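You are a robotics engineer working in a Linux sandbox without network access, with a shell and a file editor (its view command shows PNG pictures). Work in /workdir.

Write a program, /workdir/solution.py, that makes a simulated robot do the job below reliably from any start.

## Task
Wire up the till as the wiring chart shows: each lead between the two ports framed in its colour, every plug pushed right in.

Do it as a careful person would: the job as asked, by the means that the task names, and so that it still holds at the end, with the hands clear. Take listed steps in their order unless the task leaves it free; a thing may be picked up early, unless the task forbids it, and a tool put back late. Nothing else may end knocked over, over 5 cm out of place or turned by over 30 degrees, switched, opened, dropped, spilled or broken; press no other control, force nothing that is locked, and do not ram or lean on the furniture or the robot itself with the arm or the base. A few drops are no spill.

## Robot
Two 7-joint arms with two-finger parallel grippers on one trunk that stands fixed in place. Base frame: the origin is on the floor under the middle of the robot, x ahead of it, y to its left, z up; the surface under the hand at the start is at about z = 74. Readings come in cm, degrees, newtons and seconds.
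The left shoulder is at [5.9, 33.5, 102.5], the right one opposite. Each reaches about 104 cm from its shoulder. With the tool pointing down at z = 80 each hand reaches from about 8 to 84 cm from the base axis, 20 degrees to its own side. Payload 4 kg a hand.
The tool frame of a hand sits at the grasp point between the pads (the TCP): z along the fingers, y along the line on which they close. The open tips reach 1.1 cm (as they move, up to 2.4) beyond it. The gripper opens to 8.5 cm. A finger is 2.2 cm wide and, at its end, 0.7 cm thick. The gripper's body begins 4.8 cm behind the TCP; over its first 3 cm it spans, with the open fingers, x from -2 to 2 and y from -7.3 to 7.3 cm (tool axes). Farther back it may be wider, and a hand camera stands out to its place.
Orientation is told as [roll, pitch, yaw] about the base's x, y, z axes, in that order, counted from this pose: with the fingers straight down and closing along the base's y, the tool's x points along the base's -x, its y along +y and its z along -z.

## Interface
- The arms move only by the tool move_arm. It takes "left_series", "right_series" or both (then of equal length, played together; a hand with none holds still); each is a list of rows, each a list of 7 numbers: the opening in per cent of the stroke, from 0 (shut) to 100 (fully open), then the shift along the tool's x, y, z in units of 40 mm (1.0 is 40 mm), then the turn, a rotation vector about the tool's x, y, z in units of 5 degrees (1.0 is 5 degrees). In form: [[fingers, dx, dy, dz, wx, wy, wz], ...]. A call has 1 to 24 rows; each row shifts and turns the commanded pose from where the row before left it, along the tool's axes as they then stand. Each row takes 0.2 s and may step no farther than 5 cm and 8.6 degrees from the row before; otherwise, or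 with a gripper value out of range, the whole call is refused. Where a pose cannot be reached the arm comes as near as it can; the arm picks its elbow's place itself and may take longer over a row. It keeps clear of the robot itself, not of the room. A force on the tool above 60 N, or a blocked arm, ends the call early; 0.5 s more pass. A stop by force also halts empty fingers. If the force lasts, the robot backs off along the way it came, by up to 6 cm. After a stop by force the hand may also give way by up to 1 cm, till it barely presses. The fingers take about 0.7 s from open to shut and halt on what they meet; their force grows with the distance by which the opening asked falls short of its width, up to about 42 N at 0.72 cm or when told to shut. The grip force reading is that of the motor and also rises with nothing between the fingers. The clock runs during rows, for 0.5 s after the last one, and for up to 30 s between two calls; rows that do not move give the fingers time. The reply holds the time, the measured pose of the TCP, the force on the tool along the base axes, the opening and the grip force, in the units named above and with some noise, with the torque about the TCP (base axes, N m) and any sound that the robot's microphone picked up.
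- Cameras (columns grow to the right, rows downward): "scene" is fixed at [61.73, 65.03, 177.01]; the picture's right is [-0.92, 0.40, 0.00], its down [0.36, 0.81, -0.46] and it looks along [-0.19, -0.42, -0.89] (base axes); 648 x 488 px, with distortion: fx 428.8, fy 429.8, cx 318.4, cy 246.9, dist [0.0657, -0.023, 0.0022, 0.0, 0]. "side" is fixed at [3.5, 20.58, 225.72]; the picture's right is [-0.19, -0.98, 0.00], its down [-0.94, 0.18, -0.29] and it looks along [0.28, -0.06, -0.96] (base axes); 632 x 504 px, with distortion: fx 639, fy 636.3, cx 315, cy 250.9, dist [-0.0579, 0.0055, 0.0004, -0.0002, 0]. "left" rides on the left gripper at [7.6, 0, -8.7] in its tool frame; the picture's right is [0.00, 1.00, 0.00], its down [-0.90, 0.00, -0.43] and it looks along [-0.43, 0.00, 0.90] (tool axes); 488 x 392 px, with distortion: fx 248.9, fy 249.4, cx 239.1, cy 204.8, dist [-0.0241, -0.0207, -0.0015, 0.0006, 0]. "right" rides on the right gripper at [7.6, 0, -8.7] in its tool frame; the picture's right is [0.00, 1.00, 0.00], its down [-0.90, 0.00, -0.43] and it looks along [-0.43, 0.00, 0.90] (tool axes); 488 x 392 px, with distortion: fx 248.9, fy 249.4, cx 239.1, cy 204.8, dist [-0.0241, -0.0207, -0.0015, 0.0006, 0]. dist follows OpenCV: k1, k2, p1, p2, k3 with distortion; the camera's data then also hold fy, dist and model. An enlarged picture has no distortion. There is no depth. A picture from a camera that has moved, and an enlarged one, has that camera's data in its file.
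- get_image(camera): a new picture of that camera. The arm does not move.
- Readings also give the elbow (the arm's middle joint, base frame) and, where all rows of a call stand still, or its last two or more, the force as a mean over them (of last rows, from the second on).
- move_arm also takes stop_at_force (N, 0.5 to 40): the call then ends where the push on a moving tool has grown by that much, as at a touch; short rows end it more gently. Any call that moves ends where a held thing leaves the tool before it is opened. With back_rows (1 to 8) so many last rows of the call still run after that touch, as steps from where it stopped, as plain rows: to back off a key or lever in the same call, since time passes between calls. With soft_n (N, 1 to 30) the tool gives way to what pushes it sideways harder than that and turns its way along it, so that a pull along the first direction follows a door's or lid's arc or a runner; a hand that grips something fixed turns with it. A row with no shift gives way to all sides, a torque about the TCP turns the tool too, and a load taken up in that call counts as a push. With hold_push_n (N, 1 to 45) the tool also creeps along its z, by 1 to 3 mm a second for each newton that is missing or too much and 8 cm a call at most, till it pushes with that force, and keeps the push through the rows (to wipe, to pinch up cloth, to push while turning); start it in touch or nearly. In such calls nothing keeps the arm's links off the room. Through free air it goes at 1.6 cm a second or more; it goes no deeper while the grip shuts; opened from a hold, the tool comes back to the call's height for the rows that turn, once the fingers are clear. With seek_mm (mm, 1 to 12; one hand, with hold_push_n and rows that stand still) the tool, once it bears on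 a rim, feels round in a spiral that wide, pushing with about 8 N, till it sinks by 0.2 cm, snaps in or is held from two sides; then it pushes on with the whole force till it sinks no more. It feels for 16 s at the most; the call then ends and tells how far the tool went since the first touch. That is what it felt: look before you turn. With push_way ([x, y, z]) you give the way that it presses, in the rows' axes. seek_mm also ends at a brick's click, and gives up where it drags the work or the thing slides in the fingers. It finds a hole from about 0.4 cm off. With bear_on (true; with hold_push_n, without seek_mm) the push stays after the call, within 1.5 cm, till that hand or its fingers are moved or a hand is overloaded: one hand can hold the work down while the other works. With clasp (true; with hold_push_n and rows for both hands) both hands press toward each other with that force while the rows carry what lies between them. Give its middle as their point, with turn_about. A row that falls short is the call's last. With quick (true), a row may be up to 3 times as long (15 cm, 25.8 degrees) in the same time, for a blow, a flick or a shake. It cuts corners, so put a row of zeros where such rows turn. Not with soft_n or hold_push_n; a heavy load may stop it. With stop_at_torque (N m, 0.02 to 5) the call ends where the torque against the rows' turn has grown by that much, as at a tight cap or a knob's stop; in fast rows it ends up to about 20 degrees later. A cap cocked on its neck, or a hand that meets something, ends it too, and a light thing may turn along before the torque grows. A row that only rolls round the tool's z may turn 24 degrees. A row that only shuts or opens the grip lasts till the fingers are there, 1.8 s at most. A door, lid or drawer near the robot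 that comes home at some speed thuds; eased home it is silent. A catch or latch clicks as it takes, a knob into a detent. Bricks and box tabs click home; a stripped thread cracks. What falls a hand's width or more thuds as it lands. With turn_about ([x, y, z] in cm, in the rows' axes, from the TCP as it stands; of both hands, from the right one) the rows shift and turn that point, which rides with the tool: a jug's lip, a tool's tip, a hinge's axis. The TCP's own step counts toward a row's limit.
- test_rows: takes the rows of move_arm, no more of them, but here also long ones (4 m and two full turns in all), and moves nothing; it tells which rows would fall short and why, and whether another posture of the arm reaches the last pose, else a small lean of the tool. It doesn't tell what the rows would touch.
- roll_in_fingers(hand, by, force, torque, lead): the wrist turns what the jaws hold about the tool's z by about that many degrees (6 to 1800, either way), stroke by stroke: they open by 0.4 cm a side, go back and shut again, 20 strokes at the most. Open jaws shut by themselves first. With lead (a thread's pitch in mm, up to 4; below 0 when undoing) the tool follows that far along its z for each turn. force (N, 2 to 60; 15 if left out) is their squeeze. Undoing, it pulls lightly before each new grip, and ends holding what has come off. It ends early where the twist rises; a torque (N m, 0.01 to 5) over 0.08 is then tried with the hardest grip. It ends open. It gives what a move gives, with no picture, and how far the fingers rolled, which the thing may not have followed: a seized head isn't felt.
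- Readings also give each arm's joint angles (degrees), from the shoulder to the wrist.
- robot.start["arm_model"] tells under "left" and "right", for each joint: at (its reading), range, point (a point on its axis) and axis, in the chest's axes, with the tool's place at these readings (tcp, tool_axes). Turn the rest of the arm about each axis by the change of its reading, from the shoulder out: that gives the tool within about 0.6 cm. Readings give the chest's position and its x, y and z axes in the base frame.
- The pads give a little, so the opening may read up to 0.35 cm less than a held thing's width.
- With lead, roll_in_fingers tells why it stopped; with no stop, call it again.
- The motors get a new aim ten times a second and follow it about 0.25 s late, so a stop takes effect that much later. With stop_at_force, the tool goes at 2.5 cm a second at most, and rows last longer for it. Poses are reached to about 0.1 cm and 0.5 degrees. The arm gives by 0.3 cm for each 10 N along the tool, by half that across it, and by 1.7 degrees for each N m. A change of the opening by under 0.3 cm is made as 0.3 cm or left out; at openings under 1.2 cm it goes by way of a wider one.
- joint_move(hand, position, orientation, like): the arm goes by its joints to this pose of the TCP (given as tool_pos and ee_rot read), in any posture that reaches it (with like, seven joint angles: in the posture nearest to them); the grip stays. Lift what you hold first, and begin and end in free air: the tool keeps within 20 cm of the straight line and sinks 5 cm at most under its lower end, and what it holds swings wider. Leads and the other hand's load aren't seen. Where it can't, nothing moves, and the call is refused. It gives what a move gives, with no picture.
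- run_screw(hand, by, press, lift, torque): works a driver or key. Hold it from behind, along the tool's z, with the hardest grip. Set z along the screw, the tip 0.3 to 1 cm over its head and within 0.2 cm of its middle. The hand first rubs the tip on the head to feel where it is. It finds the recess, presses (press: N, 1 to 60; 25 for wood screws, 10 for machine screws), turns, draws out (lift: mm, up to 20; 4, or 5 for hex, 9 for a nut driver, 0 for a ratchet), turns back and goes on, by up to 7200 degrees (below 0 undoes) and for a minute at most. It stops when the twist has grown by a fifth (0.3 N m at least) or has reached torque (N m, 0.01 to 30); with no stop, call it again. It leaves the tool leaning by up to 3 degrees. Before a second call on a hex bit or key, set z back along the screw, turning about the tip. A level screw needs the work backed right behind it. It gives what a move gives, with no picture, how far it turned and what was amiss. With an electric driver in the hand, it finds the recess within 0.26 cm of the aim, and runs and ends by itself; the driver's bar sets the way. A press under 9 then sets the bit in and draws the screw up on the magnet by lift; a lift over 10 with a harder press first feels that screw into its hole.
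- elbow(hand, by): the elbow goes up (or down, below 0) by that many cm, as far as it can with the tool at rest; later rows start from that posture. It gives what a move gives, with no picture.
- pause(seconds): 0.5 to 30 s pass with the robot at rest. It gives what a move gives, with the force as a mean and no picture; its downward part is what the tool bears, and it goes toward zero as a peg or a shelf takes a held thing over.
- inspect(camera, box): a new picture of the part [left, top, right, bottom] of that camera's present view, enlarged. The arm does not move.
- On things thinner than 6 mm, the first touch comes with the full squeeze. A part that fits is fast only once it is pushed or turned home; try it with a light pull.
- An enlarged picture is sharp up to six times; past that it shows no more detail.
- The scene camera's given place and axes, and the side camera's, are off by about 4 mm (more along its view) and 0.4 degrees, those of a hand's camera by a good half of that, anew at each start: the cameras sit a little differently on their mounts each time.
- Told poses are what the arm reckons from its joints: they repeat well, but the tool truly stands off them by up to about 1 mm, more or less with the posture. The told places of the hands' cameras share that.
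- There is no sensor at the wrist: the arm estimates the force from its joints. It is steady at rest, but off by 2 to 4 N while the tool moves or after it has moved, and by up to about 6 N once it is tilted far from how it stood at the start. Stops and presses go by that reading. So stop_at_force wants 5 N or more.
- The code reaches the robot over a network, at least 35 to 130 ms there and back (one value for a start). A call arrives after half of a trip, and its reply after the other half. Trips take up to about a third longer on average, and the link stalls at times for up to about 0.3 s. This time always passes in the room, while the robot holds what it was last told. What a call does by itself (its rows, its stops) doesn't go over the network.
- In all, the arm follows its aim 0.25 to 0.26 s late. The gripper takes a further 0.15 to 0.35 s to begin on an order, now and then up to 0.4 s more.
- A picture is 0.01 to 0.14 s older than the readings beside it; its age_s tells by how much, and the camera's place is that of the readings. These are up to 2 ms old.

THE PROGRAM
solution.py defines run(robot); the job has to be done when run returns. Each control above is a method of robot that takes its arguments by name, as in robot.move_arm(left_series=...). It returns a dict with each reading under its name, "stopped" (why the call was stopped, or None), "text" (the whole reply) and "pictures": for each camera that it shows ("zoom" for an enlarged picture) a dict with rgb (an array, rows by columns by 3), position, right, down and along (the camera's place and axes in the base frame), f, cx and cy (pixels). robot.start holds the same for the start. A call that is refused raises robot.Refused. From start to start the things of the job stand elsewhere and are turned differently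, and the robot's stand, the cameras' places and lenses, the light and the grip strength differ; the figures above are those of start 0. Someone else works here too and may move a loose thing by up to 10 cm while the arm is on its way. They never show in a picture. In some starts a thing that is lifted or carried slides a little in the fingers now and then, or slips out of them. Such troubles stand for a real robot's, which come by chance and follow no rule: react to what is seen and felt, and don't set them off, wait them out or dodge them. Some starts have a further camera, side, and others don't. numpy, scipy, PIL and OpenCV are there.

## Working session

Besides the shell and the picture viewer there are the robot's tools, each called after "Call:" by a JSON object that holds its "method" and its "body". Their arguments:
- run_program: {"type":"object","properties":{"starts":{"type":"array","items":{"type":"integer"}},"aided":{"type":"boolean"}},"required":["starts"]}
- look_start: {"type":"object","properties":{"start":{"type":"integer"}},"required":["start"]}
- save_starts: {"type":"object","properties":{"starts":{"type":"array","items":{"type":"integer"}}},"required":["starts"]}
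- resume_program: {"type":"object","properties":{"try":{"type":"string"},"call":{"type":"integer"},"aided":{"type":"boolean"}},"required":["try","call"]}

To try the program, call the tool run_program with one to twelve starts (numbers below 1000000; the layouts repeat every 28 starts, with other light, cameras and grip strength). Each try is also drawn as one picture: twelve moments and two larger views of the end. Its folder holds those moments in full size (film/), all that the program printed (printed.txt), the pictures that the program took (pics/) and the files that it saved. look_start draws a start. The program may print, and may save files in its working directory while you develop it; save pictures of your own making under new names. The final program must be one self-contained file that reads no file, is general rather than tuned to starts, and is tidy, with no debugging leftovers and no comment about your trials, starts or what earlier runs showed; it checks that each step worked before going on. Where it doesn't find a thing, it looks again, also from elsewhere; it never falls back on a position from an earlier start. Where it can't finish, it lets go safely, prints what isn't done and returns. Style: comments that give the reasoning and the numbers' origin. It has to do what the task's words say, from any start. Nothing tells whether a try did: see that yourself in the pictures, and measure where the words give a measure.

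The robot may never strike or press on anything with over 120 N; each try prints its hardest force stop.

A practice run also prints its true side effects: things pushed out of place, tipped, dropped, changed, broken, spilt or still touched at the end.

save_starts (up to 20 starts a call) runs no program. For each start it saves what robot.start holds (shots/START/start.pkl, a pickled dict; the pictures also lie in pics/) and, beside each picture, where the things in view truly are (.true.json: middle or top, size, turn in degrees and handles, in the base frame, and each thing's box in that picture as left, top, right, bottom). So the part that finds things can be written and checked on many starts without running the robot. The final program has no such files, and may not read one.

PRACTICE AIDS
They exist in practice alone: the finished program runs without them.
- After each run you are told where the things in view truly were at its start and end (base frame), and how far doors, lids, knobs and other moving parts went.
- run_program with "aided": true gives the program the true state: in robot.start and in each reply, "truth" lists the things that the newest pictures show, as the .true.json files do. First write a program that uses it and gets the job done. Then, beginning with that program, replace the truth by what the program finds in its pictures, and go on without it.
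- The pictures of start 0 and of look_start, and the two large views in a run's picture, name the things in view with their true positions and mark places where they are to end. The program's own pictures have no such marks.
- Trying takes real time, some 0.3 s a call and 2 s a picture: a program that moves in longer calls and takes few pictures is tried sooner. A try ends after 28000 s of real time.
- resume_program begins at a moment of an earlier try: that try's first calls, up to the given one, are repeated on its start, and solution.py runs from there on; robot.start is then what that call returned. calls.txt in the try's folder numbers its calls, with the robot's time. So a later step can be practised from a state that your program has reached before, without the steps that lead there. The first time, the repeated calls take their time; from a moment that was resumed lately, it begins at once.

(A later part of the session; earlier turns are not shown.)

```bash
cd /workdir; cat src/c_bench.py
```

```text
# ---------------------------------------------------------------- the bench

# Leaning forward, the hand's body and camera keep clear of the devices while the fingers
# still cover most of a plug's side.
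PITCH = -12.0
TIP_REACH = 2.46  # of the finger tips beyond the TCP when nearly shut, felt on the table
GRIP_AT = 2.3     # from a plug's front to the middle of the pads
GRIPS = (GRIP_AT, 2.0, 2.6, 1.7)  # and the other places on its body that will do
SPARE = 0.8       # by which the fingers open wider than what they take
TABLE_DEPTH = 34  # before the devices' faces; the edge is some 3 cm farther


@dataclass(eq=False)
class Port:
    colour: str
    pose: np.ndarray
    first: np.ndarray         # its pose when it was first seen
    seated: bool = False      # a plug has been pushed at it and not been missed since
    confirmed: bool = False   # the last close look showed that plug right in
    lost: bool = False        # it wasn't where it was last seen
    drag_first: bool = False  # its plug couldn't be taken as it lay
    tries: int = 0


@dataclass(eq=False)
class Plug:
    colour: str
    pose: np.ndarray
    score: float
    cord: np.ndarray = None
    under: dict = None    # the leads that lie over its cord, as lying_over() tells them
    hidden: bool = False  # only its cord was seen


def grip_pose(plug, kind, pitch=PITCH, back=GRIP_AT):
    """The tool's pose for holding a level plug, the tips' lowest corner 0.12 cm short of its underside."""
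    lean = np.radians(pitch)
    rise = TIP_REACH * np.cos(lean) + PAD * abs(np.sin(lean)) + 0.12 - kind.height / 2
    return Tool.at(backed(plug, back - rise * np.tan(lean), rise)[:3], pitch, plug[5])


def carried(pose, before, after):
    """Where a thing gets to that rides with the tool."""
    turn = after.axes @ before.axes.T
    angles = Rotation.from_matrix(turn @ turned(*pose[3:])).as_euler('xyz', degrees=True)
    return np.r_[after.place + turn @ (pose[:3] - before.place), angles]


def level(pose, z):
    """The pose without its roll and pitch, at this height."""
    return np.r_[pose[:2], z, 0, 0, pose[5]]


@dataclass
class Hold:
    """A plug in the fingers: its pose, and the tool's at the same moment."""
    colour: str
    plug: np.ndarray
    tool: Tool

    def plug_at(self, tool):
        return carried(self.plug, self.tool, tool)

    def tool_for(self, plug):
        turn = turned(*plug[3:]) @ turned(*self.plug[3:]).T
        return Tool(plug[:3] + turn @ (self.tool.place - self.plug[:3]), turn @ self.tool.axes)


class Bench:
    """What is known of the devices and leads, and the choices that follow from it."""

    def __init__(self, face):
        self.face, self.middle = face, 0.0  # x of the row of ports, and y of its middle
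        self.ports = []
        self.plugs = []       # the loose ones
        self.overview = None  # the pictures in which they were found
        self.dice = np.random.default_rng(0)

    def mate(self, port):
        return next((other for other in self.ports if other.colour == port.colour and other is not port), port)

    def face_at(self, y):
        """The x of the nearest device's face."""
        places = np.array([port.pose[:2] for port in self.ports])
        return places[np.abs(np.asarray(y)[..., None] - places[:, 1]).argmin(-1), 0]

    def port_moved(self, port, pose):
        """Note a port's new pose. The till's ports move together; those of different devices are over 9 cm apart."""
        device = [port]
        for member in device:
            device += [other for other in self.ports
                       if other not in device and np.linalg.norm(other.first[:2] - member.first[:2]) < 1.3 * PORT_PITCH]
        for member in device:
            aside = PORT_PITCH * round((member.first[1] - port.first[1]) / PORT_PITCH)
            member.pose, member.lost = np.r_[placed(pose, [0, aside, 0]), pose[3:]], False

    def has_room(self, tool, gap):
        """Whether the hand can come down to this pose past the devices and the seated plugs.

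        Each port stands for a block as wide and high as the printer, which is the largest device;
        the two screens rise to 25 cm, set back from the faces.
        """
        points = tool.place + hand_outline(gap) @ tool.axes.T
        for port in self.ports:
            ahead, aside, up = ((points - port.pose[:3]) @ turned(*port.pose[3:])).T
            top = np.where(ahead > 2.0, 25.0, 12.0) - PORT_HEIGHT
            if np.any((ahead > -0.6) & (np.abs(aside) < 6.5) & (up < top)):
                return False
            if port.seated and np.any((ahead > -BODY - SLEEVE - 2.0) & (np.abs(aside) < 1.4) & (up < 1.3)):
                return False
        return True

    def doubtful(self, port):
        """Whether the overview shows no plug where one is taken to be seated, or one where none is."""
        kind = KINDS[port.colour]
        body = placed(port.pose, flat((-1.0, -1.8, -2.6), (-0.25 * kind.width, 0, 0.25 * kind.width)))
        shown = self.overview.amount([port.colour], body).mean()
        return self.overview.sees(body).all() and (shown < 0.45 if port.seated else shown > 0.7)

    def far_end(self, colour, pose, table):
        """A lead's other plug, placed by tracing the cord from the one at this pose; None if too little shows."""
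        cord = trace_cord(self.overview, colour, pose, table)[::-1]
        if len(cord) * CORD_STEP < CORD_LENGTH / 2:
            return None
        end = backed(np.r_[cord[0, :2], table + KINDS[colour].height / 2, 0, 0, yaw_of(cord[0] - cord[2])], -BODY - SLEEVE)
        return Plug(colour, end, 0.0, cord, lying_over(self.overview, colour, end, cord), hidden=True)

    # ------------------------------------------------------------ which plug next

    def other_end(self, plug, port):
        """The pose of the lead's other plug, as far as it is known."""
        loose = [other.pose for other in self.plugs if other.colour == plug.colour and other is not plug]
        return loose[0] if loose else self.mate(port).pose

    def hooks(self, plug):
        """The leads that a plug is caught under, each with how far along the cord it lies on top.

        Lifted from there, the plug would wind the two leads round each other. Leads wired side
        by side have slack enough for that. With 8 cm or more between their ports they would pull
        each other tight, and haul the devices along. The cord's far half is the other plug's affair.
        """
        spans = {colour: [port.first[1] for port in self.ports if port.colour == colour] for colour in KINDS}
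        own, near = spans[plug.colour], 0.58 * CORD_LENGTH
        return {colour: lengths[lengths < near].max() for colour, lengths in plug.under.items()
                if spans[colour] and lengths.min() < near
                and max(min(spans[colour]) - max(own), min(own) - max(spans[colour])) > 8.0}

    def grips(self, plug):
        """The leans and places on the body at which the hand has room to take a plug."""
        kind = KINDS[plug.colour]
        rivals = [placed(other.pose, flat(np.linspace(-BODY, 0.5, 8), (0,))) for other in self.plugs if other is not plug]

        def lands_free(back):
            """The middle of an open finger is 1 cm out from the plug's side, and its bevel nudges a neighbour 0.2 cm."""
            fingers = placed(plug.pose, flat((-back - 0.9, -back, 0.9 - back), (-kind.width / 2 - 1, kind.width / 2 + 1)))
            return all(np.linalg.norm(fingers[:, None] - rival, axis=2).min() > 1.2 for rival in rivals)

        return [(pitch, back) for pitch in (PITCH, -4.0, -20.0) for back in GRIPS
                if lands_free(back) and self.has_room(grip_pose(plug.pose, kind, pitch, back), kind.width + SPARE)]

    def anchored(self, colours):
        """Whether any of these leads has a plug in. One that hasn't would follow a dragged cord."""
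        return any(port.seated and port.colour in colours for port in self.ports)

    def awkward(self, plug, port):
        """Whether a plug is better dragged by its cord first. Where five drags haven't freed it, it is lifted."""
        hooked = self.anchored(self.hooks(plug)) and port.tries <= 5
        return plug.hidden or port.drag_first or hooked or not self.grips(plug)

    def pairs(self):
        """Each loose plug with its port, so that no lead gets a loop.

        A wired lead's cord turns clockwise from its right plug, so the loose plug from which it
        does that goes to the right port. Where little of the cord shows, the plugs' places decide.
        """
        for colour in KINDS:
            plugs = sorted((plug for plug in self.plugs if plug.colour == colour),
                           key=lambda plug: plug.pose[1] + 0.1 * turning(plug.cord))
            ports = [port for port in self.ports if port.colour == colour and not port.seated]
            if len(plugs) == 1 and turning(plugs[0].cord) > 0:
                ports.reverse()
            yield from zip(plugs, ports)

    def cost(self, plug, port):
        """How much trouble it is likely to make to seat this plug next."""
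        kind, end, mate = KINDS[plug.colour], self.other_end(plug, port), self.mate(port)
        # Carried past the lead's other plug, it would lay a loop that rolls that plug on its side.
        loop = (port.pose[1] - end[1]) * np.sign(port.pose[1] - mate.pose[1]) < 4.0
        # Loose leads that are in the way will be gone once they are wired, so they go first.
        loose = [colour for colour in other_than(plug.colour) if any(other.colour == colour for other in self.plugs)]
        caught = any(colour in loose for colour in self.hooks(plug))
        # A carry also pulls at the lead's other plug, which is better drawn free first.
        tugged = any(self.hooks(other) for other in self.plugs if other.colour == plug.colour and other is not plug)
        crowded = min(crowding(self.overview, loose, plug.pose, finger_room(back, kind.width)) for back in GRIPS) > CROWDED
        under = sum(colour in loose for colour in plug.under)
        # The cord will run out from both plugs in a bow, and bury the plugs that lie under that.
        span = np.linalg.norm(port.pose[:2] - end[:2])
        bulge = 4 + 0.58 * np.sqrt(max(CORD_LENGTH ** 2 - span ** 2, 0))
        knots = [backed(pose, by)[:2] for pose, by in ((port.pose, 4), (port.pose, bulge), (end, bulge), (end, 4))]
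        t = np.linspace(0, 0.75, 30)[:, None]
        bow = np.r_[[port.pose[:2]], np.c_[(1 - t) ** 3, 3 * t * (1 - t) ** 2, 3 * t * t * (1 - t), t ** 3] @ knots]
        buried = sum(np.clip(2.5 - 0.5 * np.linalg.norm(bow - backed(other.pose, 2)[:2], axis=1).min(), 0, 1)
                     for other in self.plugs if other.colour != plug.colour)
        # A lead that goes far sweeps others along unless they are seated by then.
        way = abs(plug.pose[1] + end[1] - port.pose[1] - mate.pose[1]) / 2
        return (20 * loop + 12 * caught + 6 * tugged + 4 * (crowded or plug.hidden) + 2 * buried + 1.5 * under
                + 0.1 * way + 0.5 * self.awkward(plug, port) - mate.seated + 2 * max(port.tries - 2, 0))

    # ------------------------------------------------------------ where to put an awkward plug

    def clearance(self, plug):
        """A function of points that tells how far they lie from the other leads."""
        x, y = np.mgrid[self.face - TABLE_DEPTH - 6:self.face + 4:0.2, self.middle - 60:self.middle + 64:0.2]
        points = np.stack([x, y, 0 * x + plug.pose[2]], -1)
        taken = (self.overview.amount(other_than(plug.colour), points) > 0.5) | ~self.overview.sees(points)
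        # Specks shorter than 1 cm of cord are sheen or grain.
        blobs = ndimage.label(taken, np.ones((3, 3)))[0]
        field = 0.2 * ndimage.distance_transform_edt(~taken | (np.bincount(blobs.ravel())[blobs] < 10))
        return lambda places: read(field, (places[..., 1::-1] - [y[0, 0], x[0, 0]]) / 0.2)

    def unhandy(self, plug, port, spot, clearance):
        """How badly a plug would lie at this pose."""
        room = clearance(placed(spot, flat(np.linspace(-BODY - 1.5, 1, 5), (0,)))).min()
        beside = (spot[1] - self.other_end(plug, port)[1]) * np.sign(port.pose[1] - self.mate(port).pose[1])
        off, yaw = self.face_at(spot[1]) - spot[0], abs(wrapped(spot[5]))
        # The hand needs 7 cm before a face, and reaches best beyond x = 38 and within 50 degrees of ahead.
        cramped = max(7 - off, 0) + 0.4 * max(38 - spot[0], 0) + 0.05 * max(yaw - 50, 0)
        # What has failed before is not to be done again in just the same way.
        chance = 0.4 * max(port.tries - 2, 0) * self.dice.random()
        return (1.5 * max(3.5 - room, 0) + 0.4 * np.clip(6 - beside, 0, 10) + cramped + chance
                + 0.05 * abs(spot[1] - port.pose[1]) + 0.005 * yaw)

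    def spots(self, plug, port):
        """Poses in which to lay a held plug down, the best first."""
        clearance, end = self.clearance(plug), self.other_end(plug, port)
        spots = [np.array([self.face_at(y) - off, y, plug.pose[2], 0, 0, yaw]) for off in np.arange(8, 25, 2)
                 for y in port.pose[1] + np.arange(-24, 25, 2) for yaw in (0, -25, 25)]
        # The cord takes some 14 cm to turn round behind its plugs.
        spots = [spot for spot in spots if np.linalg.norm(spot[:2] - end[:2]) < CORD_LENGTH - 14]
        return sorted(spots, key=lambda spot: self.unhandy(plug, port, spot, clearance))

    def best_drag(self, plug, port, index, pinch, turns, clearance):
        """The cost and the goal of the best straight drag from one point of a cord, at one of these turns.

        The plug follows along its cord, and then along the way that the fingers went.
        """
        mate, hooked = self.mate(port), max(self.hooks(plug).values(), default=None)
        slack = ((len(plug.cord) if plug.hidden else CORD_LENGTH / CORD_STEP) - index) * CORD_STEP
        best = np.inf, None
        for turn, far in product(turns, range(5, 27, 2)):
            goal = backed(pinch + [0, 0, 0, 0, 0, turn], far)
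            # The rest of the cord leaves the fingers and its plug straight, for 4 cm or so.
            taut = np.linalg.norm(backed(goal, 4)[:2] - backed(self.other_end(plug, port), 8)[:2]) + 9 - slack
            on_table = self.face - TABLE_DEPTH < goal[0] < self.face - 6 and abs(goal[1] - self.middle) < 50
            if not on_table or (taut > 0 and mate.seated):
                continue
            trail = np.r_[[plug.pose[:2]], plug.cord[:index + 1, :2], [goal[:2]]]
            lengths = np.r_[0, np.cumsum(np.linalg.norm(np.diff(trail, axis=0), axis=1))]
            front, rear = np.transpose([np.interp([far, far + BODY + 2], lengths, column) for column in trail.T])
            spot = np.r_[front, plug.pose[2], 0, 0, yaw_of(front - rear)]
            raked = np.sum(clearance(np.linspace(pinch[:2], goal[:2], far)) < 1.2)
            caught = 0 if hooked is None else np.clip(hooked + BODY + SLEEVE + 3 - far, 0, 16)
            cost = (self.unhandy(plug, port, spot, clearance) + 0.6 * raked + 0.7 * caught + 0.2 * max(taut, 0)
                    + 0.4 * max(34 - goal[0], 0) + 0.04 * far + (0.01 if hooked is None else 0.03) * abs(turn))
            if cost < best[0]:
                best = cost, goal
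        return best

    def drags(self, plug, port):
        """Ways to draw a plug out by its cord, the best first: the pose at which to pinch, and its goal."""
        clearance, drags = self.clearance(plug), []
        hooked = max(self.hooks(plug).values(), default=-np.inf)
        for index in range(4, min(len(plug.cord) - 3, int(34 / CORD_STEP)), 3):
            run = plug.cord[index - 3] - plug.cord[index + 3]
            pinch = np.r_[plug.cord[index], 0, 0, yaw_of(run)]
            if pinch[0] < self.face - TABLE_DEPTH:
                continue
            crowd = max(crowding(self.overview, other_than(plug.colour), pinch, finger_room(back, CORD))
                        for back in (-0.5, 0.5))
            bend = 6 * CORD_STEP - np.linalg.norm(run[:2])
            # The nearer to the plug, the better it follows; but a hook has to be on the plug's side of the fingers.
            length = index * CORD_STEP
            place = 60 * crowd + 5 * bend + 0.08 * length + 10 * (length < hooked + 2)
            for turns in ((-70, -55, -40), (-25, -12, 0, 12, 25), (40, 55, 70)):
                cost, goal = self.best_drag(plug, port, index, pinch, turns, clearance)
                if goal is not None:
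                    drags.append((place + cost, pinch, goal))
        return [drag[1:] for drag in sorted(drags, key=lambda drag: drag[0])]
```

```bash
cd /workdir; sed -n 1,330p src/d_job.py
```

```text
# ---------------------------------------------------------------- the job

STAND_OFF = 3.5  # from here the socket shows between the fingers, just over the plug's tip
TRAVEL = 15.0    # height of the TCP over the table at which the fingers clear the devices' fronts
MOST_TRIES = 14  # for one port
MOST_ROUNDS = 60


def first_guess_of_faces(hands):
    """The x at which the light table gives way to the dark devices, straight before each camera."""
    edges = []
    for hand in hands:
        view = View(hand.lens)
        x, y = np.meshgrid(np.arange(40.0, 85.0, 0.5), view.origin[1] + np.arange(-8.0, 8.0))
        light = read(view.rgb[..., 0], view.project(np.stack([x, y, 0 * x + hand.table], -1)))
        dark = ndimage.maximum_filter1d(light, 5, axis=1) < 0.5 * hand.white[0]
        edges += [x[0, row.argmax()] - 1.0 for row in dark if row.any()]
    return float(np.median(edges)) if edges else 60.0


class Job:
    def __init__(self, robot):
        self.hands = [Hand(robot, 'right'), Hand(robot, 'left')]
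        self.bench = Bench(first_guess_of_faces(self.hands))

    # ------------------------------------------------------------ getting about

    def hands_for(self, y):
        """Both hands, the one on this side first."""
        return self.hands if y < 0 else self.hands[::-1]

    def make_room(self, hand, *ys):
        """Keep the other hand 28 cm off these places: each is 15 cm wide, and the forearms splay."""
        other = self.hands[1 - self.hands.index(hand)]
        y = max(ys, key=lambda y: y * other.side)
        if (other.tool.place[1] - y) * other.side < 28:
            self.travel(other, self.lookout(other, np.clip(y + other.side * 30, -58, 58)))

    def path_to(self, hand, target):
        """Up, across and down, so that the fingers pass over everything."""
        if np.linalg.norm((target.place - hand.aim.place)[:2]) < 2.0 and np.linalg.norm(hand.aim.turn_to(target)) < 20:
            return [target]
        high = hand.table + TRAVEL
        return [tool.at_height(high) for tool in (hand.aim, target) if tool.place[2] < high] + [target]

    def travel(self, hand, target):
        """Bring an empty hand to a pose in free air, by way of its home posture if need be."""
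        if not hand.reaches(*self.path_to(hand, target)):
            self.go_home(hand)
        path = self.path_to(hand, target)
        if target.place[2] < hand.table + TRAVEL:
            hand.move(*path[:-1])
            hand.feel(target)
        else:
            hand.move(*path, rest=1)

    def go_home(self, hand):
        """The home pose is 30 cm over the table, higher than the till's screen."""
        home = Tool.at([45, hand.side * 24, hand.table + 32], 0, 0)
        if hand.tool.place[2] < home.place[2] - 6:
            try:
                hand.move(hand.aim.at_height(home.place[2] - 4))
            except Trouble:
                if hand.tool.place[2] < hand.table + 20:
                    raise
        if not hand.swing(home, HOME_JOINTS):
            hand.move(home)

    def lookout(self, hand, y, ahead=0.0):
        """A pose from which the camera looks down on the whole depth of table before the devices."""
        middle = self.bench.face - TABLE_DEPTH / 2 + 1
        camera = np.array([np.clip(middle + ahead, 34, 52), y, hand.table + 44])
        # The part of the picture that the fingers leave free is centred 8 degrees off the tool's z.
        tool = Tool.at(camera, 8.0 - np.degrees(np.arctan2(middle - camera[0], 44)), 0)
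        return tool.shifted(-tool.axes @ hand.mount)

    # ------------------------------------------------------------ finding the ports

    def check_camera(self, hand):
        """Measure where the camera really sits, with bare table behind the finger tips."""
        hand.open_to(STROKE * CHECK_OPENING / 100)
        for y, pitch in ((22, 15), (28, 20), (16, 25), (34, 10)):
            self.travel(hand, Tool.at([max(self.bench.face - 14, 38), hand.side * y, hand.table + 18], pitch, 0))
            view = hand.zoom(hand.tool.place + 1.3 * hand.tool.axes[:, 2], 3)
            error = camera_error(view, view.tool.pose(), hand.gap)
            note('camera', hand.name, error, view=view)
            if error is not None:
                hand.mount_error = error
                return

    def ports_near(self, hand, x, y, half_width, known):
        """The ports that show round (x, y) from 30 cm off, but for the `known` ones: colour and pose of each."""
        self.make_room(hand, y)
        self.travel(hand, Tool.at([max(x - 9.5, 41), y, hand.table + 20.5], -15, 0))
        view = hand.look()
        found, tried = [], 0
        for pose, _ in find_frames(view, hand.table, hand.white, (x - 9, x + 7), (y - half_width, y + half_width)):
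            # The keys and the top edges of the devices line up behind the ports, and score less.
            if any(abs(pose[1] - port.pose[1]) < 3.5 for port in known + found):
                continue
            view = hand.zoom(pose[:3], 5)
            pose, share = fit_port(view, pose, None, (1, 1, 0.5, 0, 0, 10), search=(0.9, 0.6))
            colour = frame_colour(view, pose, hand.white)
            note('port', colour, pose, share, view=view)
            if share > 0.75 and sum(port.colour == colour for port in known + found) < 2:
                found.append(Port(colour, pose, pose))
            tried += 1
            if tried == 8 or len(known + found) == 2 * len(KINDS):
                break
        return found

    def find_ports(self):
        """Look along the row of devices, and again from other places till all ten ports are known."""
        bench = self.bench
        for ahead, out in ((0, 24), (0, 10), (0, 38), (7, 24), (-7, 24), (7, 10), (-7, 10), (7, 38), (-7, 38)):
            for hand in self.hands:
                if len(bench.ports) < 2 * len(KINDS):
                    with suppress(Trouble):
                        bench.ports += self.ports_near(hand, bench.face + ahead, hand.side * out - 2, 26, bench.ports)
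        bench.ports.sort(key=lambda port: port.pose[1])
        if bench.ports:
            bench.face, _, height = np.median([port.pose[:3] for port in bench.ports], axis=0)
            bench.middle = (bench.ports[0].pose[1] + bench.ports[-1].pose[1]) / 2
            for hand in self.hands:
                hand.table = height - PORT_HEIGHT
        note('table', self.hands[0].table, 'face', bench.face, bench.middle)

    def find_again(self, port):
        """Look for a port whose device has moved: by its frame or, where a plug hides that, by the plug."""
        mate, port.lost = self.bench.mate(port), False
        for ahead, aside in ((0, 0), (0, 7), (0, -7), (-8, 0)):
            guess = port.pose + [ahead, aside, 0, 0, 0, 0]
            hand = self.hands_for(guess[1])[0]
            found = [other.pose for other in self.ports_near(hand, *guess[:2], 13, [mate]) if other.colour == port.colour]
            if not found:
                plugs = standing_plugs(hand.sight(backed(guess, 3)[:3], 1.5), port.colour, hand.white, guess, 12)
                found = [pose for pose in plugs if abs(pose[1] - mate.pose[1]) > 3.5]
            note('find again', port.colour, found)
            if found:
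                self.bench.port_moved(port, level(found[0], port.pose[2]))
                return
        port.tries += 4
        mate.tries += 4
        raise Trouble(f'a {port.colour} port is not to be found')

    def gauge_table(self, hand):
        """Take the table's height from a port seen as closely as when plugging in.

        A frame's size gives its distance to about 0.03 cm from there, and to 0.2 cm from afar.
        """
        ports = sorted(self.bench.ports, key=lambda port: abs(port.pose[1] - self.bench.middle - hand.side * 14))
        for port in ports[:3]:
            kind = KINDS[port.colour]
            self.make_room(hand, port.pose[1])
            self.travel(hand, grip_pose(backed(port.pose, STAND_OFF + 1, 1.5), kind))
            view = hand.zoom(port.pose[:3], 4)
            pose, share = fit_port(view, port.pose, kind, (1, 1, 1, 0, 0, 3))
            note('gauge', hand.name, pose, share, view=view)
            if share > 0.8:
                hand.table = pose[2] - PORT_HEIGHT
                return

    # ------------------------------------------------------------ finding the plugs

    def plugs_in(self, hand, sight, places, colour):
        """The loose plugs of one colour that a picture shows at these places."""
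        places = places[places[:, 0] < self.bench.face_at(places[:, 1]) + 0.5]
        # A seated plug seems to lie where the line of sight through it meets the table.
        origin = sight.view.origin
        for port in self.bench.ports:
            if port.seated and port.colour == colour:
                body = backed(port.pose, BODY / 2 + 0.3)[:3]
                seems = origin + (body - origin) * (origin[2] - hand.table - 0.6) / (origin[2] - body[2])
                places = places[np.linalg.norm(places - seems[:2], axis=1) > 2.6]
        return [Plug(colour, pose, score) for pose, score in find_plugs(sight, colour, hand.table, places)]

    def survey(self):
        """Find the loose plugs and trace their cords, looking from more places while some are missing."""
        bench = self.bench
        wanted = {colour: sum(port.colour == colour and not port.seated for port in bench.ports) for colour in KINDS}
        places = np.mgrid[bench.face - TABLE_DEPTH - 2:bench.face + 4:0.15,
                          bench.middle - 58:bench.middle + 62:0.15].reshape(2, -1).T
        sights, seen = [], []
        for out, ahead in ((24, 0), (42, 0), (10, -6), (28, 8)):
            for hand in self.hands:
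                y = bench.middle + hand.side * out
                with suppress(Trouble):
                    self.make_room(hand, y)
                    self.travel(hand, self.lookout(hand, y, ahead))
                    sights.append(hand.sight([bench.face - TABLE_DEPTH, y, hand.table], 1.5))
                    seen += [plug for colour in KINDS if wanted[colour]
                             for plug in self.plugs_in(hand, sights[-1], places, colour)]
            bench.plugs = []
            for plug in sorted(seen, key=lambda plug: -plug.score):
                alike = [other for other in bench.plugs if other.colour == plug.colour]
                if len(alike) < wanted[plug.colour] and all(
                        np.linalg.norm(backed(other.pose, BODY / 2)[:2] - backed(plug.pose, BODY / 2)[:2]) > 1.7
                        for other in alike):
                    bench.plugs.append(plug)
            if len(bench.plugs) == sum(wanted.values()):
                break
        if not sights:
            raise Trouble('neither hand got to where it can see the table')
        bench.overview, table = Overview(sights), self.hands[0].table
        for plug in bench.plugs:
            plug.cord = trace_cord(bench.overview, plug.colour, plug.pose, table)
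            plug.under = lying_over(bench.overview, plug.colour, plug.pose, plug.cord)
        for colour in KINDS:
            ends = [plug.pose for plug in bench.plugs if plug.colour == colour]
            ends += [port.pose for port in bench.ports if port.colour == colour and port.seated]
            if len(ends) == 1 and wanted[colour]:
                bench.plugs += filter(None, [bench.far_end(colour, ends[0], table)])
        note_survey(bench)

    # ------------------------------------------------------------ taking a plug

    def carry_path(self, hand, plug, grip, goal):
        """The way of the tool from its grip on a lying plug to a goal.

        It begins backward, out from under what may hang over the tip. Then it goes high, so that
        half the cord hangs in the air instead of raking over the other leads.
        """
        out = grip.shifted(3.5 * UP - 2.5 * heading(plug[5]))
        if out.place[0] < 34 or not self.bench.has_room(out, 2.0):
            out = grip.shifted(3.5 * UP)
        return [out, out.at_height(hand.table + TRAVEL), goal.at_height(hand.table + TRAVEL), goal]

    def plan(self, plug, port):
        """A hand and a lean with which a plug is in reach, and whether its port is so too; or None."""
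        kind = KINDS[plug.colour]
        for whole_way, hand in product((True, False), self.hands_for(plug.pose[1] + port.pose[1])):
            self.make_room(hand, plug.pose[1], port.pose[1])
            for pitch in dict.fromkeys(pitch for pitch, _ in self.bench.grips(plug)):
                grip, ready, seat = (grip_pose(pose, kind, pitch)
                                     for pose in (plug.pose, backed(port.pose, STAND_OFF), backed(port.pose, -1)))
                onward = self.carry_path(hand, plug.pose, grip, ready) + [seat]
                if hand.reaches(*self.path_to(hand, grip.shifted(7 * UP)), grip, *(onward if whole_way else onward[:2])):
                    return hand, pitch, whole_way
        return None

    def way_in(self, sight, plug, pitch):
        """Where on its body to take a plug, and how far aside to come down as a wedge (None: no need); or None.

        Shut fingers get down past a cord that hangs over the plug, and sweep it aside as they open.
        """
        kind, ways = KINDS[plug.colour], []
        for back in (back for lean, back in self.bench.grips(plug) if lean == pitch):
            crowd = close_crowding(sight, plug.colour, plug.pose, finger_room(back, kind.width), kind.width)
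            if crowd < CROWDED / 3:
                return back, None
            for aside in np.arange(-2.4, 2.5, 0.6):
                entry = grip_pose(plug.pose, kind, pitch, back).shifted(aside * heading(plug.pose[5] + 90) + UP)
                if (close_crowding(sight, plug.colour, plug.pose, wedge_room(back, aside), kind.width) < CROWDED / 3
                        and self.bench.has_room(entry, 0.0)):
                    ways.append((20 * crowd + 0.3 * abs(aside) + 0.3 * abs(back - GRIP_AT), back, aside))
        return min(ways)[1:] if ways else None

    def close_look(self, hand, plug, pitch):
        """Hover over a plug and correct its pose. Returns the way in to it, or None."""
        kind = KINDS[plug.colour]
        hand.open_to(kind.width + SPARE)
        for _ in range(3):
            self.travel(hand, grip_pose(plug.pose, kind, pitch).shifted(7 * UP))
            sight = hand.sight(backed(plug.pose, BODY)[:3], 1.8)
            near = backed(plug.pose, BODY / 2)[:2] + np.mgrid[-3:3:0.1, -3:3:0.1].reshape(2, -1).T
            plugs = self.plugs_in(hand, sight, near, plug.colour)
            if not plugs:
                note('close: none', view=sight.view)
                if sight.amount([plug.colour], placed(plug.pose, flat(np.linspace(-BODY, 0, 12), (0,)))).mean() > 0.25:
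                    return None
                raise Trouble(f'the {plug.colour} plug is not where it was')
            pose, share = fit_plug(sight, plug.colour, plugs[0].pose, (1, 1, 0, 0, 0, 10))
            moved, turn = np.linalg.norm(pose[:2] - plug.pose[:2]), abs(wrapped(pose[5] - plug.pose[5]))
            note('close', plug.colour, pose, share, 'moved', moved, turn, [round(close_crowding(sight, plug.colour, pose, finger_room(back, kind.width), kind.width), 3) for back in GRIPS], view=sight.view)
            if turn > 60 or share < 0.35:
                return None
            plug.pose = pose
            if moved < 1.5 and turn < 15:
                return self.way_in(sight, plug, pitch)
        return None

    def see_held(self, hand, colour, pose):
        """A picture of the plug in the fingers and of what lies ahead of it, and the plug's pose in it."""
        sight = hand.sight(placed(pose, [-0.7, 0.0, 0.5]), 2.7)
        pose = carried(pose, hand.tool, sight.view.tool)
        pose = backed(pose, -front_edge(sight, colour, pose))
        return sight, fit_plug(sight, colour, pose, (0.7, 0.5, 0, 0, 0, 0.3), (0.25, 0.1))[0]

    def close_on(self, hand, grip):
        """Come down on something and shut the fingers. The last 0.4 cm may be onto a cord, which gives way."""
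        hand.feel(grip.shifted(0.4 * UP))
        hand.move(grip, step=0.5, rest=1)
        hand.open_to(0)

    def grasp(self, hand, colour, pose, pitch=PITCH, back=GRIP_AT, aside=None):
        """Take a plug from above, and note where it sits in the fingers."""
        kind = KINDS[colour]
        grip = grip_pose(pose, kind, pitch, back)
        if aside is not None:
            over = grip.shifted((kind.height + 0.15) * UP)
            entry = over.shifted(aside * heading(pose[5] + 90))
            hand.open_to(0)
            hand.feel(entry.at_height(hand.aim.place[2]), entry, over)
            hand.open_to(kind.width + SPARE)
        self.close_on(hand, grip)
        # The pads square the plug up and centre it.
        closing = hand.tool.axes[:, 1]
        centred = np.r_[pose[:3] - ((pose[:3] - hand.tool.place) @ closing) * closing, 0, 0, yaw_of(closing) - 90]
        sight, seen = self.see_held(hand, colour, centred)
        note('grasp', colour, back, aside, 'gap', hand.gap, hand.force, 'dz', (hand.tool.place - grip.place)[2], (seen - centred)[:3] @ turned(*centred[3:]), 'covered %.3f' % covered(sight, colour, seen, back), view=sight.view)
        if abs(hand.gap - kind.width) > 0.15 or covered(sight, colour, seen, back) > 0.2:
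            raise Trouble(f'the fingers did not close on the {colour} plug alone')
        return Hold(colour, seen, sight.view.tool)

    def let_go(self, hand, width):
        """Take the load off the arm, open and rise straight up."""
        hand.ease()
        hand.open_to(width + SPARE)
        hand.move(hand.aim.shifted(6 * UP), step=1.5)

    def carry(self, hand, hold, path):
        """Take a held plug along a path; where its cord catches, put it back where it lay."""
        try:
            hand.feel(*path)
        except Trouble:
            if not hand.slipped:
                hand.feel(hold.tool.at_height(hand.aim.place[2]), hold.tool.shifted(0.5 * UP))
            raise
```

```bash
cd /workdir; sed -n 330,642p src/d_job.py; cat src/z_dev.py
```

```text
            raise

    # ------------------------------------------------------------ moving a plug to a better place

    def lay_down(self, hand, hold, plug, port):
        """Lay a held plug on clear table, from where it can be taken anew."""
        high = hand.table + TRAVEL - 3
        for spot in self.bench.spots(plug, port)[:90:3]:
            down = hold.tool_for(spot).shifted(0.1 * UP)
            path = [hand.aim.at_height(high), down.at_height(high), down]
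            self.make_room(hand, down.place[1])
            if self.bench.has_room(down, 3.0) and hand.reaches(*path):
                note('lay down', spot)
                self.carry(hand, hold, path)
                return
        hand.feel(hand.aim.at_height(high), hold.tool.at_height(high), hold.tool.shifted(0.5 * UP))

    def drag_path(self, hand, pinch, goal, flip):
        """The grip on a cord and the way on from there, low enough for the plug to slide out under other cords.

        Upright, the whole of each finger tip gets down to the cord. Raised by 0.8 cm, the tips
        pass over the cords that lie on the table.
        """
        grip, end = (Tool.at(np.r_[pose[:2], hand.table + TIP_REACH + 0.03], 0, pose[5] + flip) for pose in (pinch, goal))
        under_way = Tool(0.6 * grip.place + 0.4 * end.place, end.axes)
        return [grip] + [tool.shifted(0.8 * UP) for tool in (grip, under_way, end)] + [end.shifted(0.3 * UP)]

    def plan_drag(self, pinch, goal):
        """A hand that can make this drag and its turn against the cord, which is round; or None."""
        flips = sorted((0, 180), key=lambda flip: abs(wrapped(pinch[5] + flip - 30)))
        for hand, flip in product(self.hands_for(pinch[1]), flips):
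            path = self.drag_path(hand, pinch, goal, flip)
            if all(self.bench.has_room(tool, CORD + SPARE) for tool in path):
                self.make_room(hand, pinch[1], goal[1])
                if hand.reaches(*self.path_to(hand, path[0].shifted(7 * UP)), *path):
                    return hand, flip
        return None

    def drag(self, plug, port):
        """Draw a plug out into the open by its cord; False if that can be taken nowhere."""
        note('== drag', plug.colour, plug.pose, 'hidden', plug.hidden, 'hooks', self.bench.hooks(plug), 'grips', len(self.bench.grips(plug)), 'first', port.drag_first)
        port.drag_first, crowded = False, []
        for pinch, goal in self.bench.drags(plug, port)[:30]:
            if any(np.linalg.norm(pinch[:2] - other[:2]) < 2.0 for other in crowded):
                continue
            plan = self.plan_drag(pinch, goal)
            if plan is None:
                continue
            hand, flip = plan
            hand.open_to(CORD + SPARE)
            self.travel(hand, self.drag_path(hand, pinch, goal, flip)[0].shifted(7 * UP))
            sight = hand.sight(pinch[:3], 1.8)
            found = find_cord(sight, plug.colour, pinch)
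            note('pinch', hand.name, flip, pinch, found, 'goal', goal, found is not None and close_crowding(sight, plug.colour, found, finger_room(0, CORD), CORD), view=sight.view)
            if found is None or close_crowding(sight, plug.colour, found, finger_room(0, CORD), CORD) > CROWDED:
                crowded.append(pinch)
                continue
            grip, *onward = self.drag_path(hand, found, goal, flip)
            hand.move(grip.shifted(7 * UP))
            try:
                self.close_on(hand, grip)
                note('pinched', hand.gap, hand.force)
                # The pads give, so a cord reads about 0.3 cm.
                if not 0.15 < hand.gap < 0.5:
                    raise Trouble(f'the fingers did not close on the {plug.colour} cord alone')
                hand.feel(*onward)
            finally:
                self.let_go(hand, CORD)
            return True
        return False

    # ------------------------------------------------------------ plugging in

    def line_up(self, hand, hold, port):
        """From the stand-off, see where the plug now sits in the fingers and measure the port; False if it isn't there."""
        sight, seen = self.see_held(hand, hold.colour, hold.plug_at(hand.tool))
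        expected = hold.plug_at(sight.view.tool)
        hold.plug = backed(hold.plug, (expected - seen)[:3] @ heading(expected[5]))
        note('held', hand.gap, 'slid', (seen - expected)[:3] @ turned(*expected[3:]), truth_of(expected, hold.colour), view=sight.view)
        prior = level(port.pose, hand.table + PORT_HEIGHT)
        pose, share = fit_port(sight.view, prior, KINDS[hold.colour], (1, 1, 0, 0, 0, 3), part=0.55, search=(1.2, 0.7))
        note('gap port', pose - prior, share, view=sight.view)
        if share > 0.55:
            self.bench.port_moved(port, pose)
        return share > 0.55

    def push(self, hand, hold, port):
        """Push the plug at the port in small steps; tells whether it 'snapped', 'missed' or 'jammed'.

        The arm gives by 0.6 cm for each 10 N and counts as blocked near 40 N, so none of that may
        go into friction: the hand yields to what presses it sideways, and rocks a stiff plug.
        """
        kind, way = KINDS[hold.colour], heading(port.pose[5])
        rest, target, yielded = hand.force, hand.aim.shifted(0.6 * way), np.zeros(3)
        rocks, force, depth = [3, 3, 0, 0, -3, -3, -3, -3, 0, 3, 3, 0], 0.0, -kind.tip
        log = []
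        with suppress(Trouble):
            while True:
                hand.move(target, step=0.2, loaded=True)
                load, lag = hand.force - rest, (hand.aim.place - hand.tool.place) @ way
                force, depth = -load @ way, (hold.plug_at(hand.tool)[:3] - port.pose[:3]) @ way
                log.append('%.2f/%.0f,%.0f,%.0f(%.2f %.2f %.0f)' % (depth, force, load[1], load[2], *((hold.plug_at(hand.tool)[:3] - port.pose[:3]) @ turned(*port.pose[3:]))[1:], hold.plug_at(hand.tool)[4]))
                # A loose device slides back to its rail first. A tip that has missed stands on the face.
                if 'snap' in hand.heard or not rocks or depth > 6.0 or (force > 14 and depth < -0.65 * kind.tip - 0.1):
                    break
                sideways = (load + force * way) * (force > 10)
                step = np.clip(yielded + 0.03 * (sideways - np.clip(sideways, -3, 3)), -0.5, 0.5) - yielded
                yielded += step
                target = hand.aim.shifted(step + 0.3 * way * (force < 35 and lag < 2.3))
                if force > 27 or lag > 2.3:
                    target = hold.tool_for(hold.plug_at(target) + [0, 0, 0, 0, rocks.pop(0), 0])
        note('push', ' '.join(log), hand.heard, yielded, hand.gap)
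        if hand.slipped:
            raise Trouble(f'the {hold.colour} plug slipped out of the fingers')
        snapped = 'snap' in hand.heard
        # The face is now at the plug's front, or else at its catch or at the end of its tip.
        moved = depth - 0.1 if snapped else depth + 0.7
        if moved > 0.15:
            self.bench.port_moved(port, backed(port.pose, -moved))
        hand.ease()
        return 'snapped' if snapped else 'missed' if force < 22 else 'jammed'

    def plug_in(self, hand, hold, port):
        """From the stand-off, push a held plug into its port; if it misses, a little higher and then lower.

        A jam may have tilted the plug in the fingers, so after one it has to be taken anew.
        """
        port.lost = not self.line_up(hand, hold, port)
        for lift in (0.0, 0.12, -0.12):
            if port.lost:
                return
            start = hold.tool_for(backed(port.pose, KINDS[hold.colour].tip + 0.3, lift))
            port.seated = True
            hand.move(start, step=0.8, rest=1)
            hand.settle(start, 0.04)
            outcome = self.push(hand, hold, port)
            if outcome == 'snapped':
                return
            hand.feel(hand.aim.shifted(-1.5 * heading(port.pose[5])), hold.tool_for(backed(port.pose, STAND_OFF)))
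            # If the port isn't to be seen now, its device has come along on the plug.
            port.seated = port.lost = not self.line_up(hand, hold, port)
            if outcome == 'jammed':
                return

    def connect(self, plug, port):
        """Seat a plug, or else lay it down in a better place; False if it can't be taken as it lies."""
        plan = None if plug.hidden else self.plan(plug, port)
        note('==', plug.colour, plan and (plan[0].name, *plan[1:]), plug.pose, port.pose)
        if plan is None:
            return False
        hand, pitch, whole_way = plan
        way_in = self.close_look(hand, plug, pitch)
        if way_in is None:
            return False
        try:
            try:
                hold = self.grasp(hand, plug.colour, plug.pose, pitch, *way_in)
                path = self.carry_path(hand, hold.plug, hand.aim, hold.tool_for(backed(port.pose, STAND_OFF)))
                self.carry(hand, hold, path if whole_way else path[:1])
            except Trouble:
                port.drag_first = not hand.slipped
                raise
            if whole_way:
                self.plug_in(hand, hold, port)
            if not port.seated:
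                self.lay_down(hand, hold, plug, port)
        finally:
            self.let_go(hand, KINDS[plug.colour].width)
        if port.seated:
            self.check(port, hand)
        return True

    # ------------------------------------------------------------ checking

    def plug_in_port(self, hand, port):
        """The pose of the plug that stands in a port, or None."""
        kind = KINDS[port.colour]
        for _ in range(4):
            self.make_room(hand, port.pose[1])
            self.travel(hand, grip_pose(port.pose, kind).shifted(6 * UP))
            sight = hand.sight(backed(port.pose, 1.0)[:3], 3)
            prior = level(port.pose, hand.table + PORT_HEIGHT)
            # A plug is easier to find than the frame that it half hides, so the frame is sought from it.
            plugs = [fit_plug(sight, port.colour, pose, (1, 1, 0, 0, 0, 10))[0]
                     for pose in standing_plugs(sight, port.colour, hand.white, prior, 3)]
            frames = [fit_port(sight.view, pose, None, (1, 1, 0, 0, 0, 5), search=(1.4, 0.9)) for pose in plugs + [prior]]
            pose, share = max(frames, key=lambda found: found[1])
            note('seat port', len(plugs), pose - prior, share, view=sight.view)
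            if share < 0.55:
                self.find_again(port)
                continue
            self.bench.port_moved(port, pose)
            if np.linalg.norm(pose[:2] - prior[:2]) < 1.5 and abs(pose[5] - prior[5]) < 12:
                # A round plug can roll in its socket.
                fits = [fit_plug(sight, port.colour, backed(pose + [0, 0, 0, roll, 0, 0], out), (1, 0.2, 0, 0, 0, 3))
                        for out in (0.0, 0.7) for roll in ((0, 15, -15, 30, -30, 45) if kind.round else (0,))]
                plug, share = max(fits, key=lambda found: found[1])
                note('seat plug', plug - pose, share, view=sight.view)
                near = np.linalg.norm(plug[:2] - pose[:2]) < kind.tip + 0.2
                return level(plug, plug[2]) if share > 0.5 and near else None
        port.tries += 4
        raise Trouble(f'the {port.colour} port does not show clearly')

    def check(self, port, hand=None):
        """See that a port's plug is right in and its device in its place, and set that right by the plug."""
        hand, kind = hand or self.hands_for(port.pose[1])[0], KINDS[port.colour]
        port.confirmed = False
        hand.open_to(kind.width + SPARE)
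        for mend in (True, True, False):
            plug = self.plug_in_port(hand, port)
            port.seated = plug is not None
            # The catch takes about 0.5 cm short of home, and the picture is good to 0.15 cm.
            short = port.seated and (port.pose - plug)[:3] @ heading(port.pose[5]) > 0.25
            # Sliding back to the rail makes up to 3 cm.
            astray = np.linalg.norm(port.pose[:2] - port.first[:2]) > 4.0 or abs(port.pose[5] - port.first[5]) > 20
            port.confirmed = port.seated and not short
            if not (mend and port.seated and (short or astray)):
                return
            note('== mend', port.colour, short, astray)
            try:
                hold = self.grasp(hand, port.colour, plug)
                if short:
                    self.push(hand, hold, port)
                else:
                    with suppress(Trouble):
                        hand.move(hold.tool_for(level(port.first, plug[2])), step=0.5, loaded=True, stop_at_force=20.0)
                    self.bench.port_moved(port, level(hold.plug_at(hand.tool), port.pose[2]))
            finally:
                self.let_go(hand, kind.width)

    # ------------------------------------------------------------ the whole job

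    def step(self):
        """Look at the table and deal with one plug; False if there is none to deal with."""
        bench = self.bench
        hopeful = [port for port in bench.ports if port.tries < MOST_TRIES]
        for port in hopeful:
            if port.lost:
                self.find_again(port)
        self.survey()
        # A seated plug that has moved with its device must not pass for a loose one.
        doubtful = [port for port in hopeful if bench.doubtful(port)]
        for port in doubtful:
            note('== doubtful', port.colour, port.pose, port.seated)
            self.check(port)
        if doubtful:
            self.survey()
        pairs = [(plug, port) for plug, port in bench.pairs() if port in hopeful]
        if not pairs:
            return False
        note('costs', ' '.join('%s%.0f:%.1f%s' % (p.colour[0], p.pose[1], bench.cost(p, q), ''.join(c[0] for c in p.under)) for p, q in pairs))
        plug, port = min(pairs, key=lambda pair: bench.cost(*pair))
        port.tries += 1
        if FORCE_DRAG and port.tries == 1: port.drag_first = True
        actions = (self.drag, self.connect) if bench.awkward(plug, port) else (self.connect, self.drag)
        if not any(action(plug, port) for action in actions):
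            # A plug that hangs in the air or in a knot may still come down by a pull from farther along.
            end = bench.far_end(plug.colour, bench.other_end(plug, port), self.hands[0].table)
            if end and not plug.hidden:
                self.drag(end, port)
        return True

    def prepare(self):
        """Get the cameras' errors, the ports and the table's height; each has a usable default."""
        for action in (self.go_home, self.check_camera):
            for hand in self.hands:
                with suppress(Trouble):
                    action(hand)
        self.find_ports()
        for hand in self.hands:
            with suppress(Trouble):
                self.gauge_table(hand)

    def wire(self):
        """Seat plug after plug and then look at them all once more, till three rounds have got nowhere."""
        ports, idle = self.bench.ports, 0
        for _ in range(MOST_ROUNDS):
            save_state(self)
            if all(port.seated for port in ports):
                for port in ports:
                    with suppress(Trouble):
                        self.check(port)
                if all(port.confirmed for port in ports):
                    return
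                idle += 1
            else:
                try:
                    idle += not self.step()
                except Trouble as trouble:
                    note('TROUBLE', trouble)
            if idle == 3:
                return

    def withdraw(self):
        for hand in self.hands:
            with suppress(Trouble):
                self.travel(hand, self.lookout(hand, self.bench.middle + hand.side * 24))

    def undone(self):
        """What isn't done, in words."""
        ports = self.bench.ports
        return ([f'a {colour} port was not found' for colour in KINDS if sum(port.colour == colour for port in ports) < 2]
                + [f'no plug was seen right in at the {port.colour} port at y = {port.pose[1]:.0f}'
                   for port in ports if not port.confirmed])


def run(robot):
    job = Job(robot)
    job.prepare()
    job.wire()
    job.withdraw()
    undone = job.undone()
    print('Not done: ' + '; '.join(undone) + '.' if undone else 'All ten plugs were seen to be right in.')


# ---- development only
_log = open('log.txt', 'w'); _n = [0]; _calls = [0]
np.set_printoptions(precision=2, suppress=True, linewidth=200)
_fit = fit
def fit(view, pose, slack, outline, locate, reaches):
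    last = []
    def spy(p):
        last[:] = outline(p); return last
    pose, seen = _fit(view, pose, slack, spy, locate, reaches)
    P = placed(pose, last[0])
    view.dbg = view.project(P) + last[1] * (last[2] * view.scale(P))[:, None], seen
    return pose, seen
def note(*a, view=None):
    tag = ''
    if view is not None:
        _n[0] += 1; tag = ' #%d' % _n[0]
        im = np.clip(view.rgb, 0, 255).astype(np.uint8).copy()
        for p, ok in zip(*getattr(view, 'dbg', ((), ()))):
            cv2.circle(im, (int(round(p[0])), int(round(p[1]))), 1, (0, 255, 255) if ok else (255, 0, 255), -1)
        cv2.imwrite('n%03d.jpg' % _n[0], im[..., ::-1])
    print('[%d]' % _calls[0], *['%.2f' % x if isinstance(x, (float, np.floating)) else x for x in a], tag, file=_log, flush=True)
_run = run
class _Spy:
    def __init__(s, r): s._r = r
    def __getattr__(s, k):
        v = getattr(s._r, k)
        if k in ('start', 'Refused'): return v
        def f(**kw):
            _calls[0] += 1
            r = v(**kw)
            t = r.get('text', '')
            if r.get('truth'): _truth[0] = r['truth']
            if 'heard' in t or r.get('stopped'): note('   ~', k, r.get('stopped'), [l for l in t.splitlines() if l.startswith('heard')])
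            return r
        return f
def run(robot):
    try:
        _run(_Spy(robot))
        for c in ('right', 'left'): robot.get_image(camera=c)
    except Exception:
        import traceback; note(traceback.format_exc()); raise
FORCE_DRAG = False
MOST_ROUNDS = 36
RESUME = None
_truth = [None]
def truth_of(pose, colour):
    ts = [t for t in _truth[0] or [] if t['name'].startswith(colour + ' plug')]
    if not ts: return ''
    mid = backed(pose, (BODY + SLEEVE - KINDS[colour].tip) / 2)[:3]
    t = min(ts, key=lambda t: np.linalg.norm(np.array(t['centre']) - mid))
    return 'truth %s tilt %s yaw %.1f' % ((np.array(t['centre']) - mid) @ turned(*pose[3:]), t.get('tilt'), wrapped(t['yaw'] + 90 - pose[5]))
def save_state(job):
    import pickle
    b = job.bench
    pickle.dump(dict(face=b.face, middle=b.middle, ports=[vars(p) for p in b.ports],
                     hands=[dict(mount_error=h.mount_error, table=h.table, white=h.white, opening=h.opening, mount=h.mount, mount_axes=h.mount_axes,
                                 lens={k: v for k, v in h.lens.items() if k != 'rgb'}) for h in job.hands]),
                open('state%04d.pkl' % _calls[0], 'wb'))
if RESUME:
    import pickle
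    _state = pickle.load(open(RESUME, 'rb'))
    def _init(self, robot):
        class R:
            def __getattr__(s, k): return getattr(robot, k)
        r = R()
        r.start = dict(robot.start, pictures={n: dict(h['lens'], rgb=np.full((392, 488, 3), 150, np.uint8)) for n, h in zip(('right', 'left'), _state['hands'])})
        globals()['table_colour'] = lambda *a: None
        self.hands = [Hand(r, 'right'), Hand(r, 'left')]
        for h, d in zip(self.hands, _state['hands']):
            vars(h).update({k: v for k, v in d.items() if k != 'lens'})
        self.bench = Bench(_state['face']); self.bench.middle = _state['middle']
        self.bench.ports = [Port(**p) for p in _state['ports']]
    Job.__init__ = _init
    Job.prepare = lambda self: None
def note_survey(bench):
    ims = []
    for s in bench.overview.sights[:2]:
        im = np.clip(s.view.rgb, 0, 255).astype(np.uint8).copy()
        for p in bench.plugs:
            for q in s.view.project(p.cord)[::2]: cv2.circle(im, (int(round(q[0])), int(round(q[1]))), 0, (0, 0, 0), -1)
            cv2.circle(im, tuple(int(x) for x in s.view.project(p.pose[:3])), 3, (255, 0, 255), 1)
        ims.append(im[:350])
    class V: rgb = np.concatenate(ims, 1)
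    note('survey', len(bench.overview.sights), ' '.join('%s(%.0f,%.0f,%.0f|%.1f|%.0f)' % (p.colour[0], *p.pose[[0, 1, 5]], p.score, len(p.cord) * .5)
                            for p in sorted(bench.plugs, key=lambda p: p.pose[1])), view=V)
```

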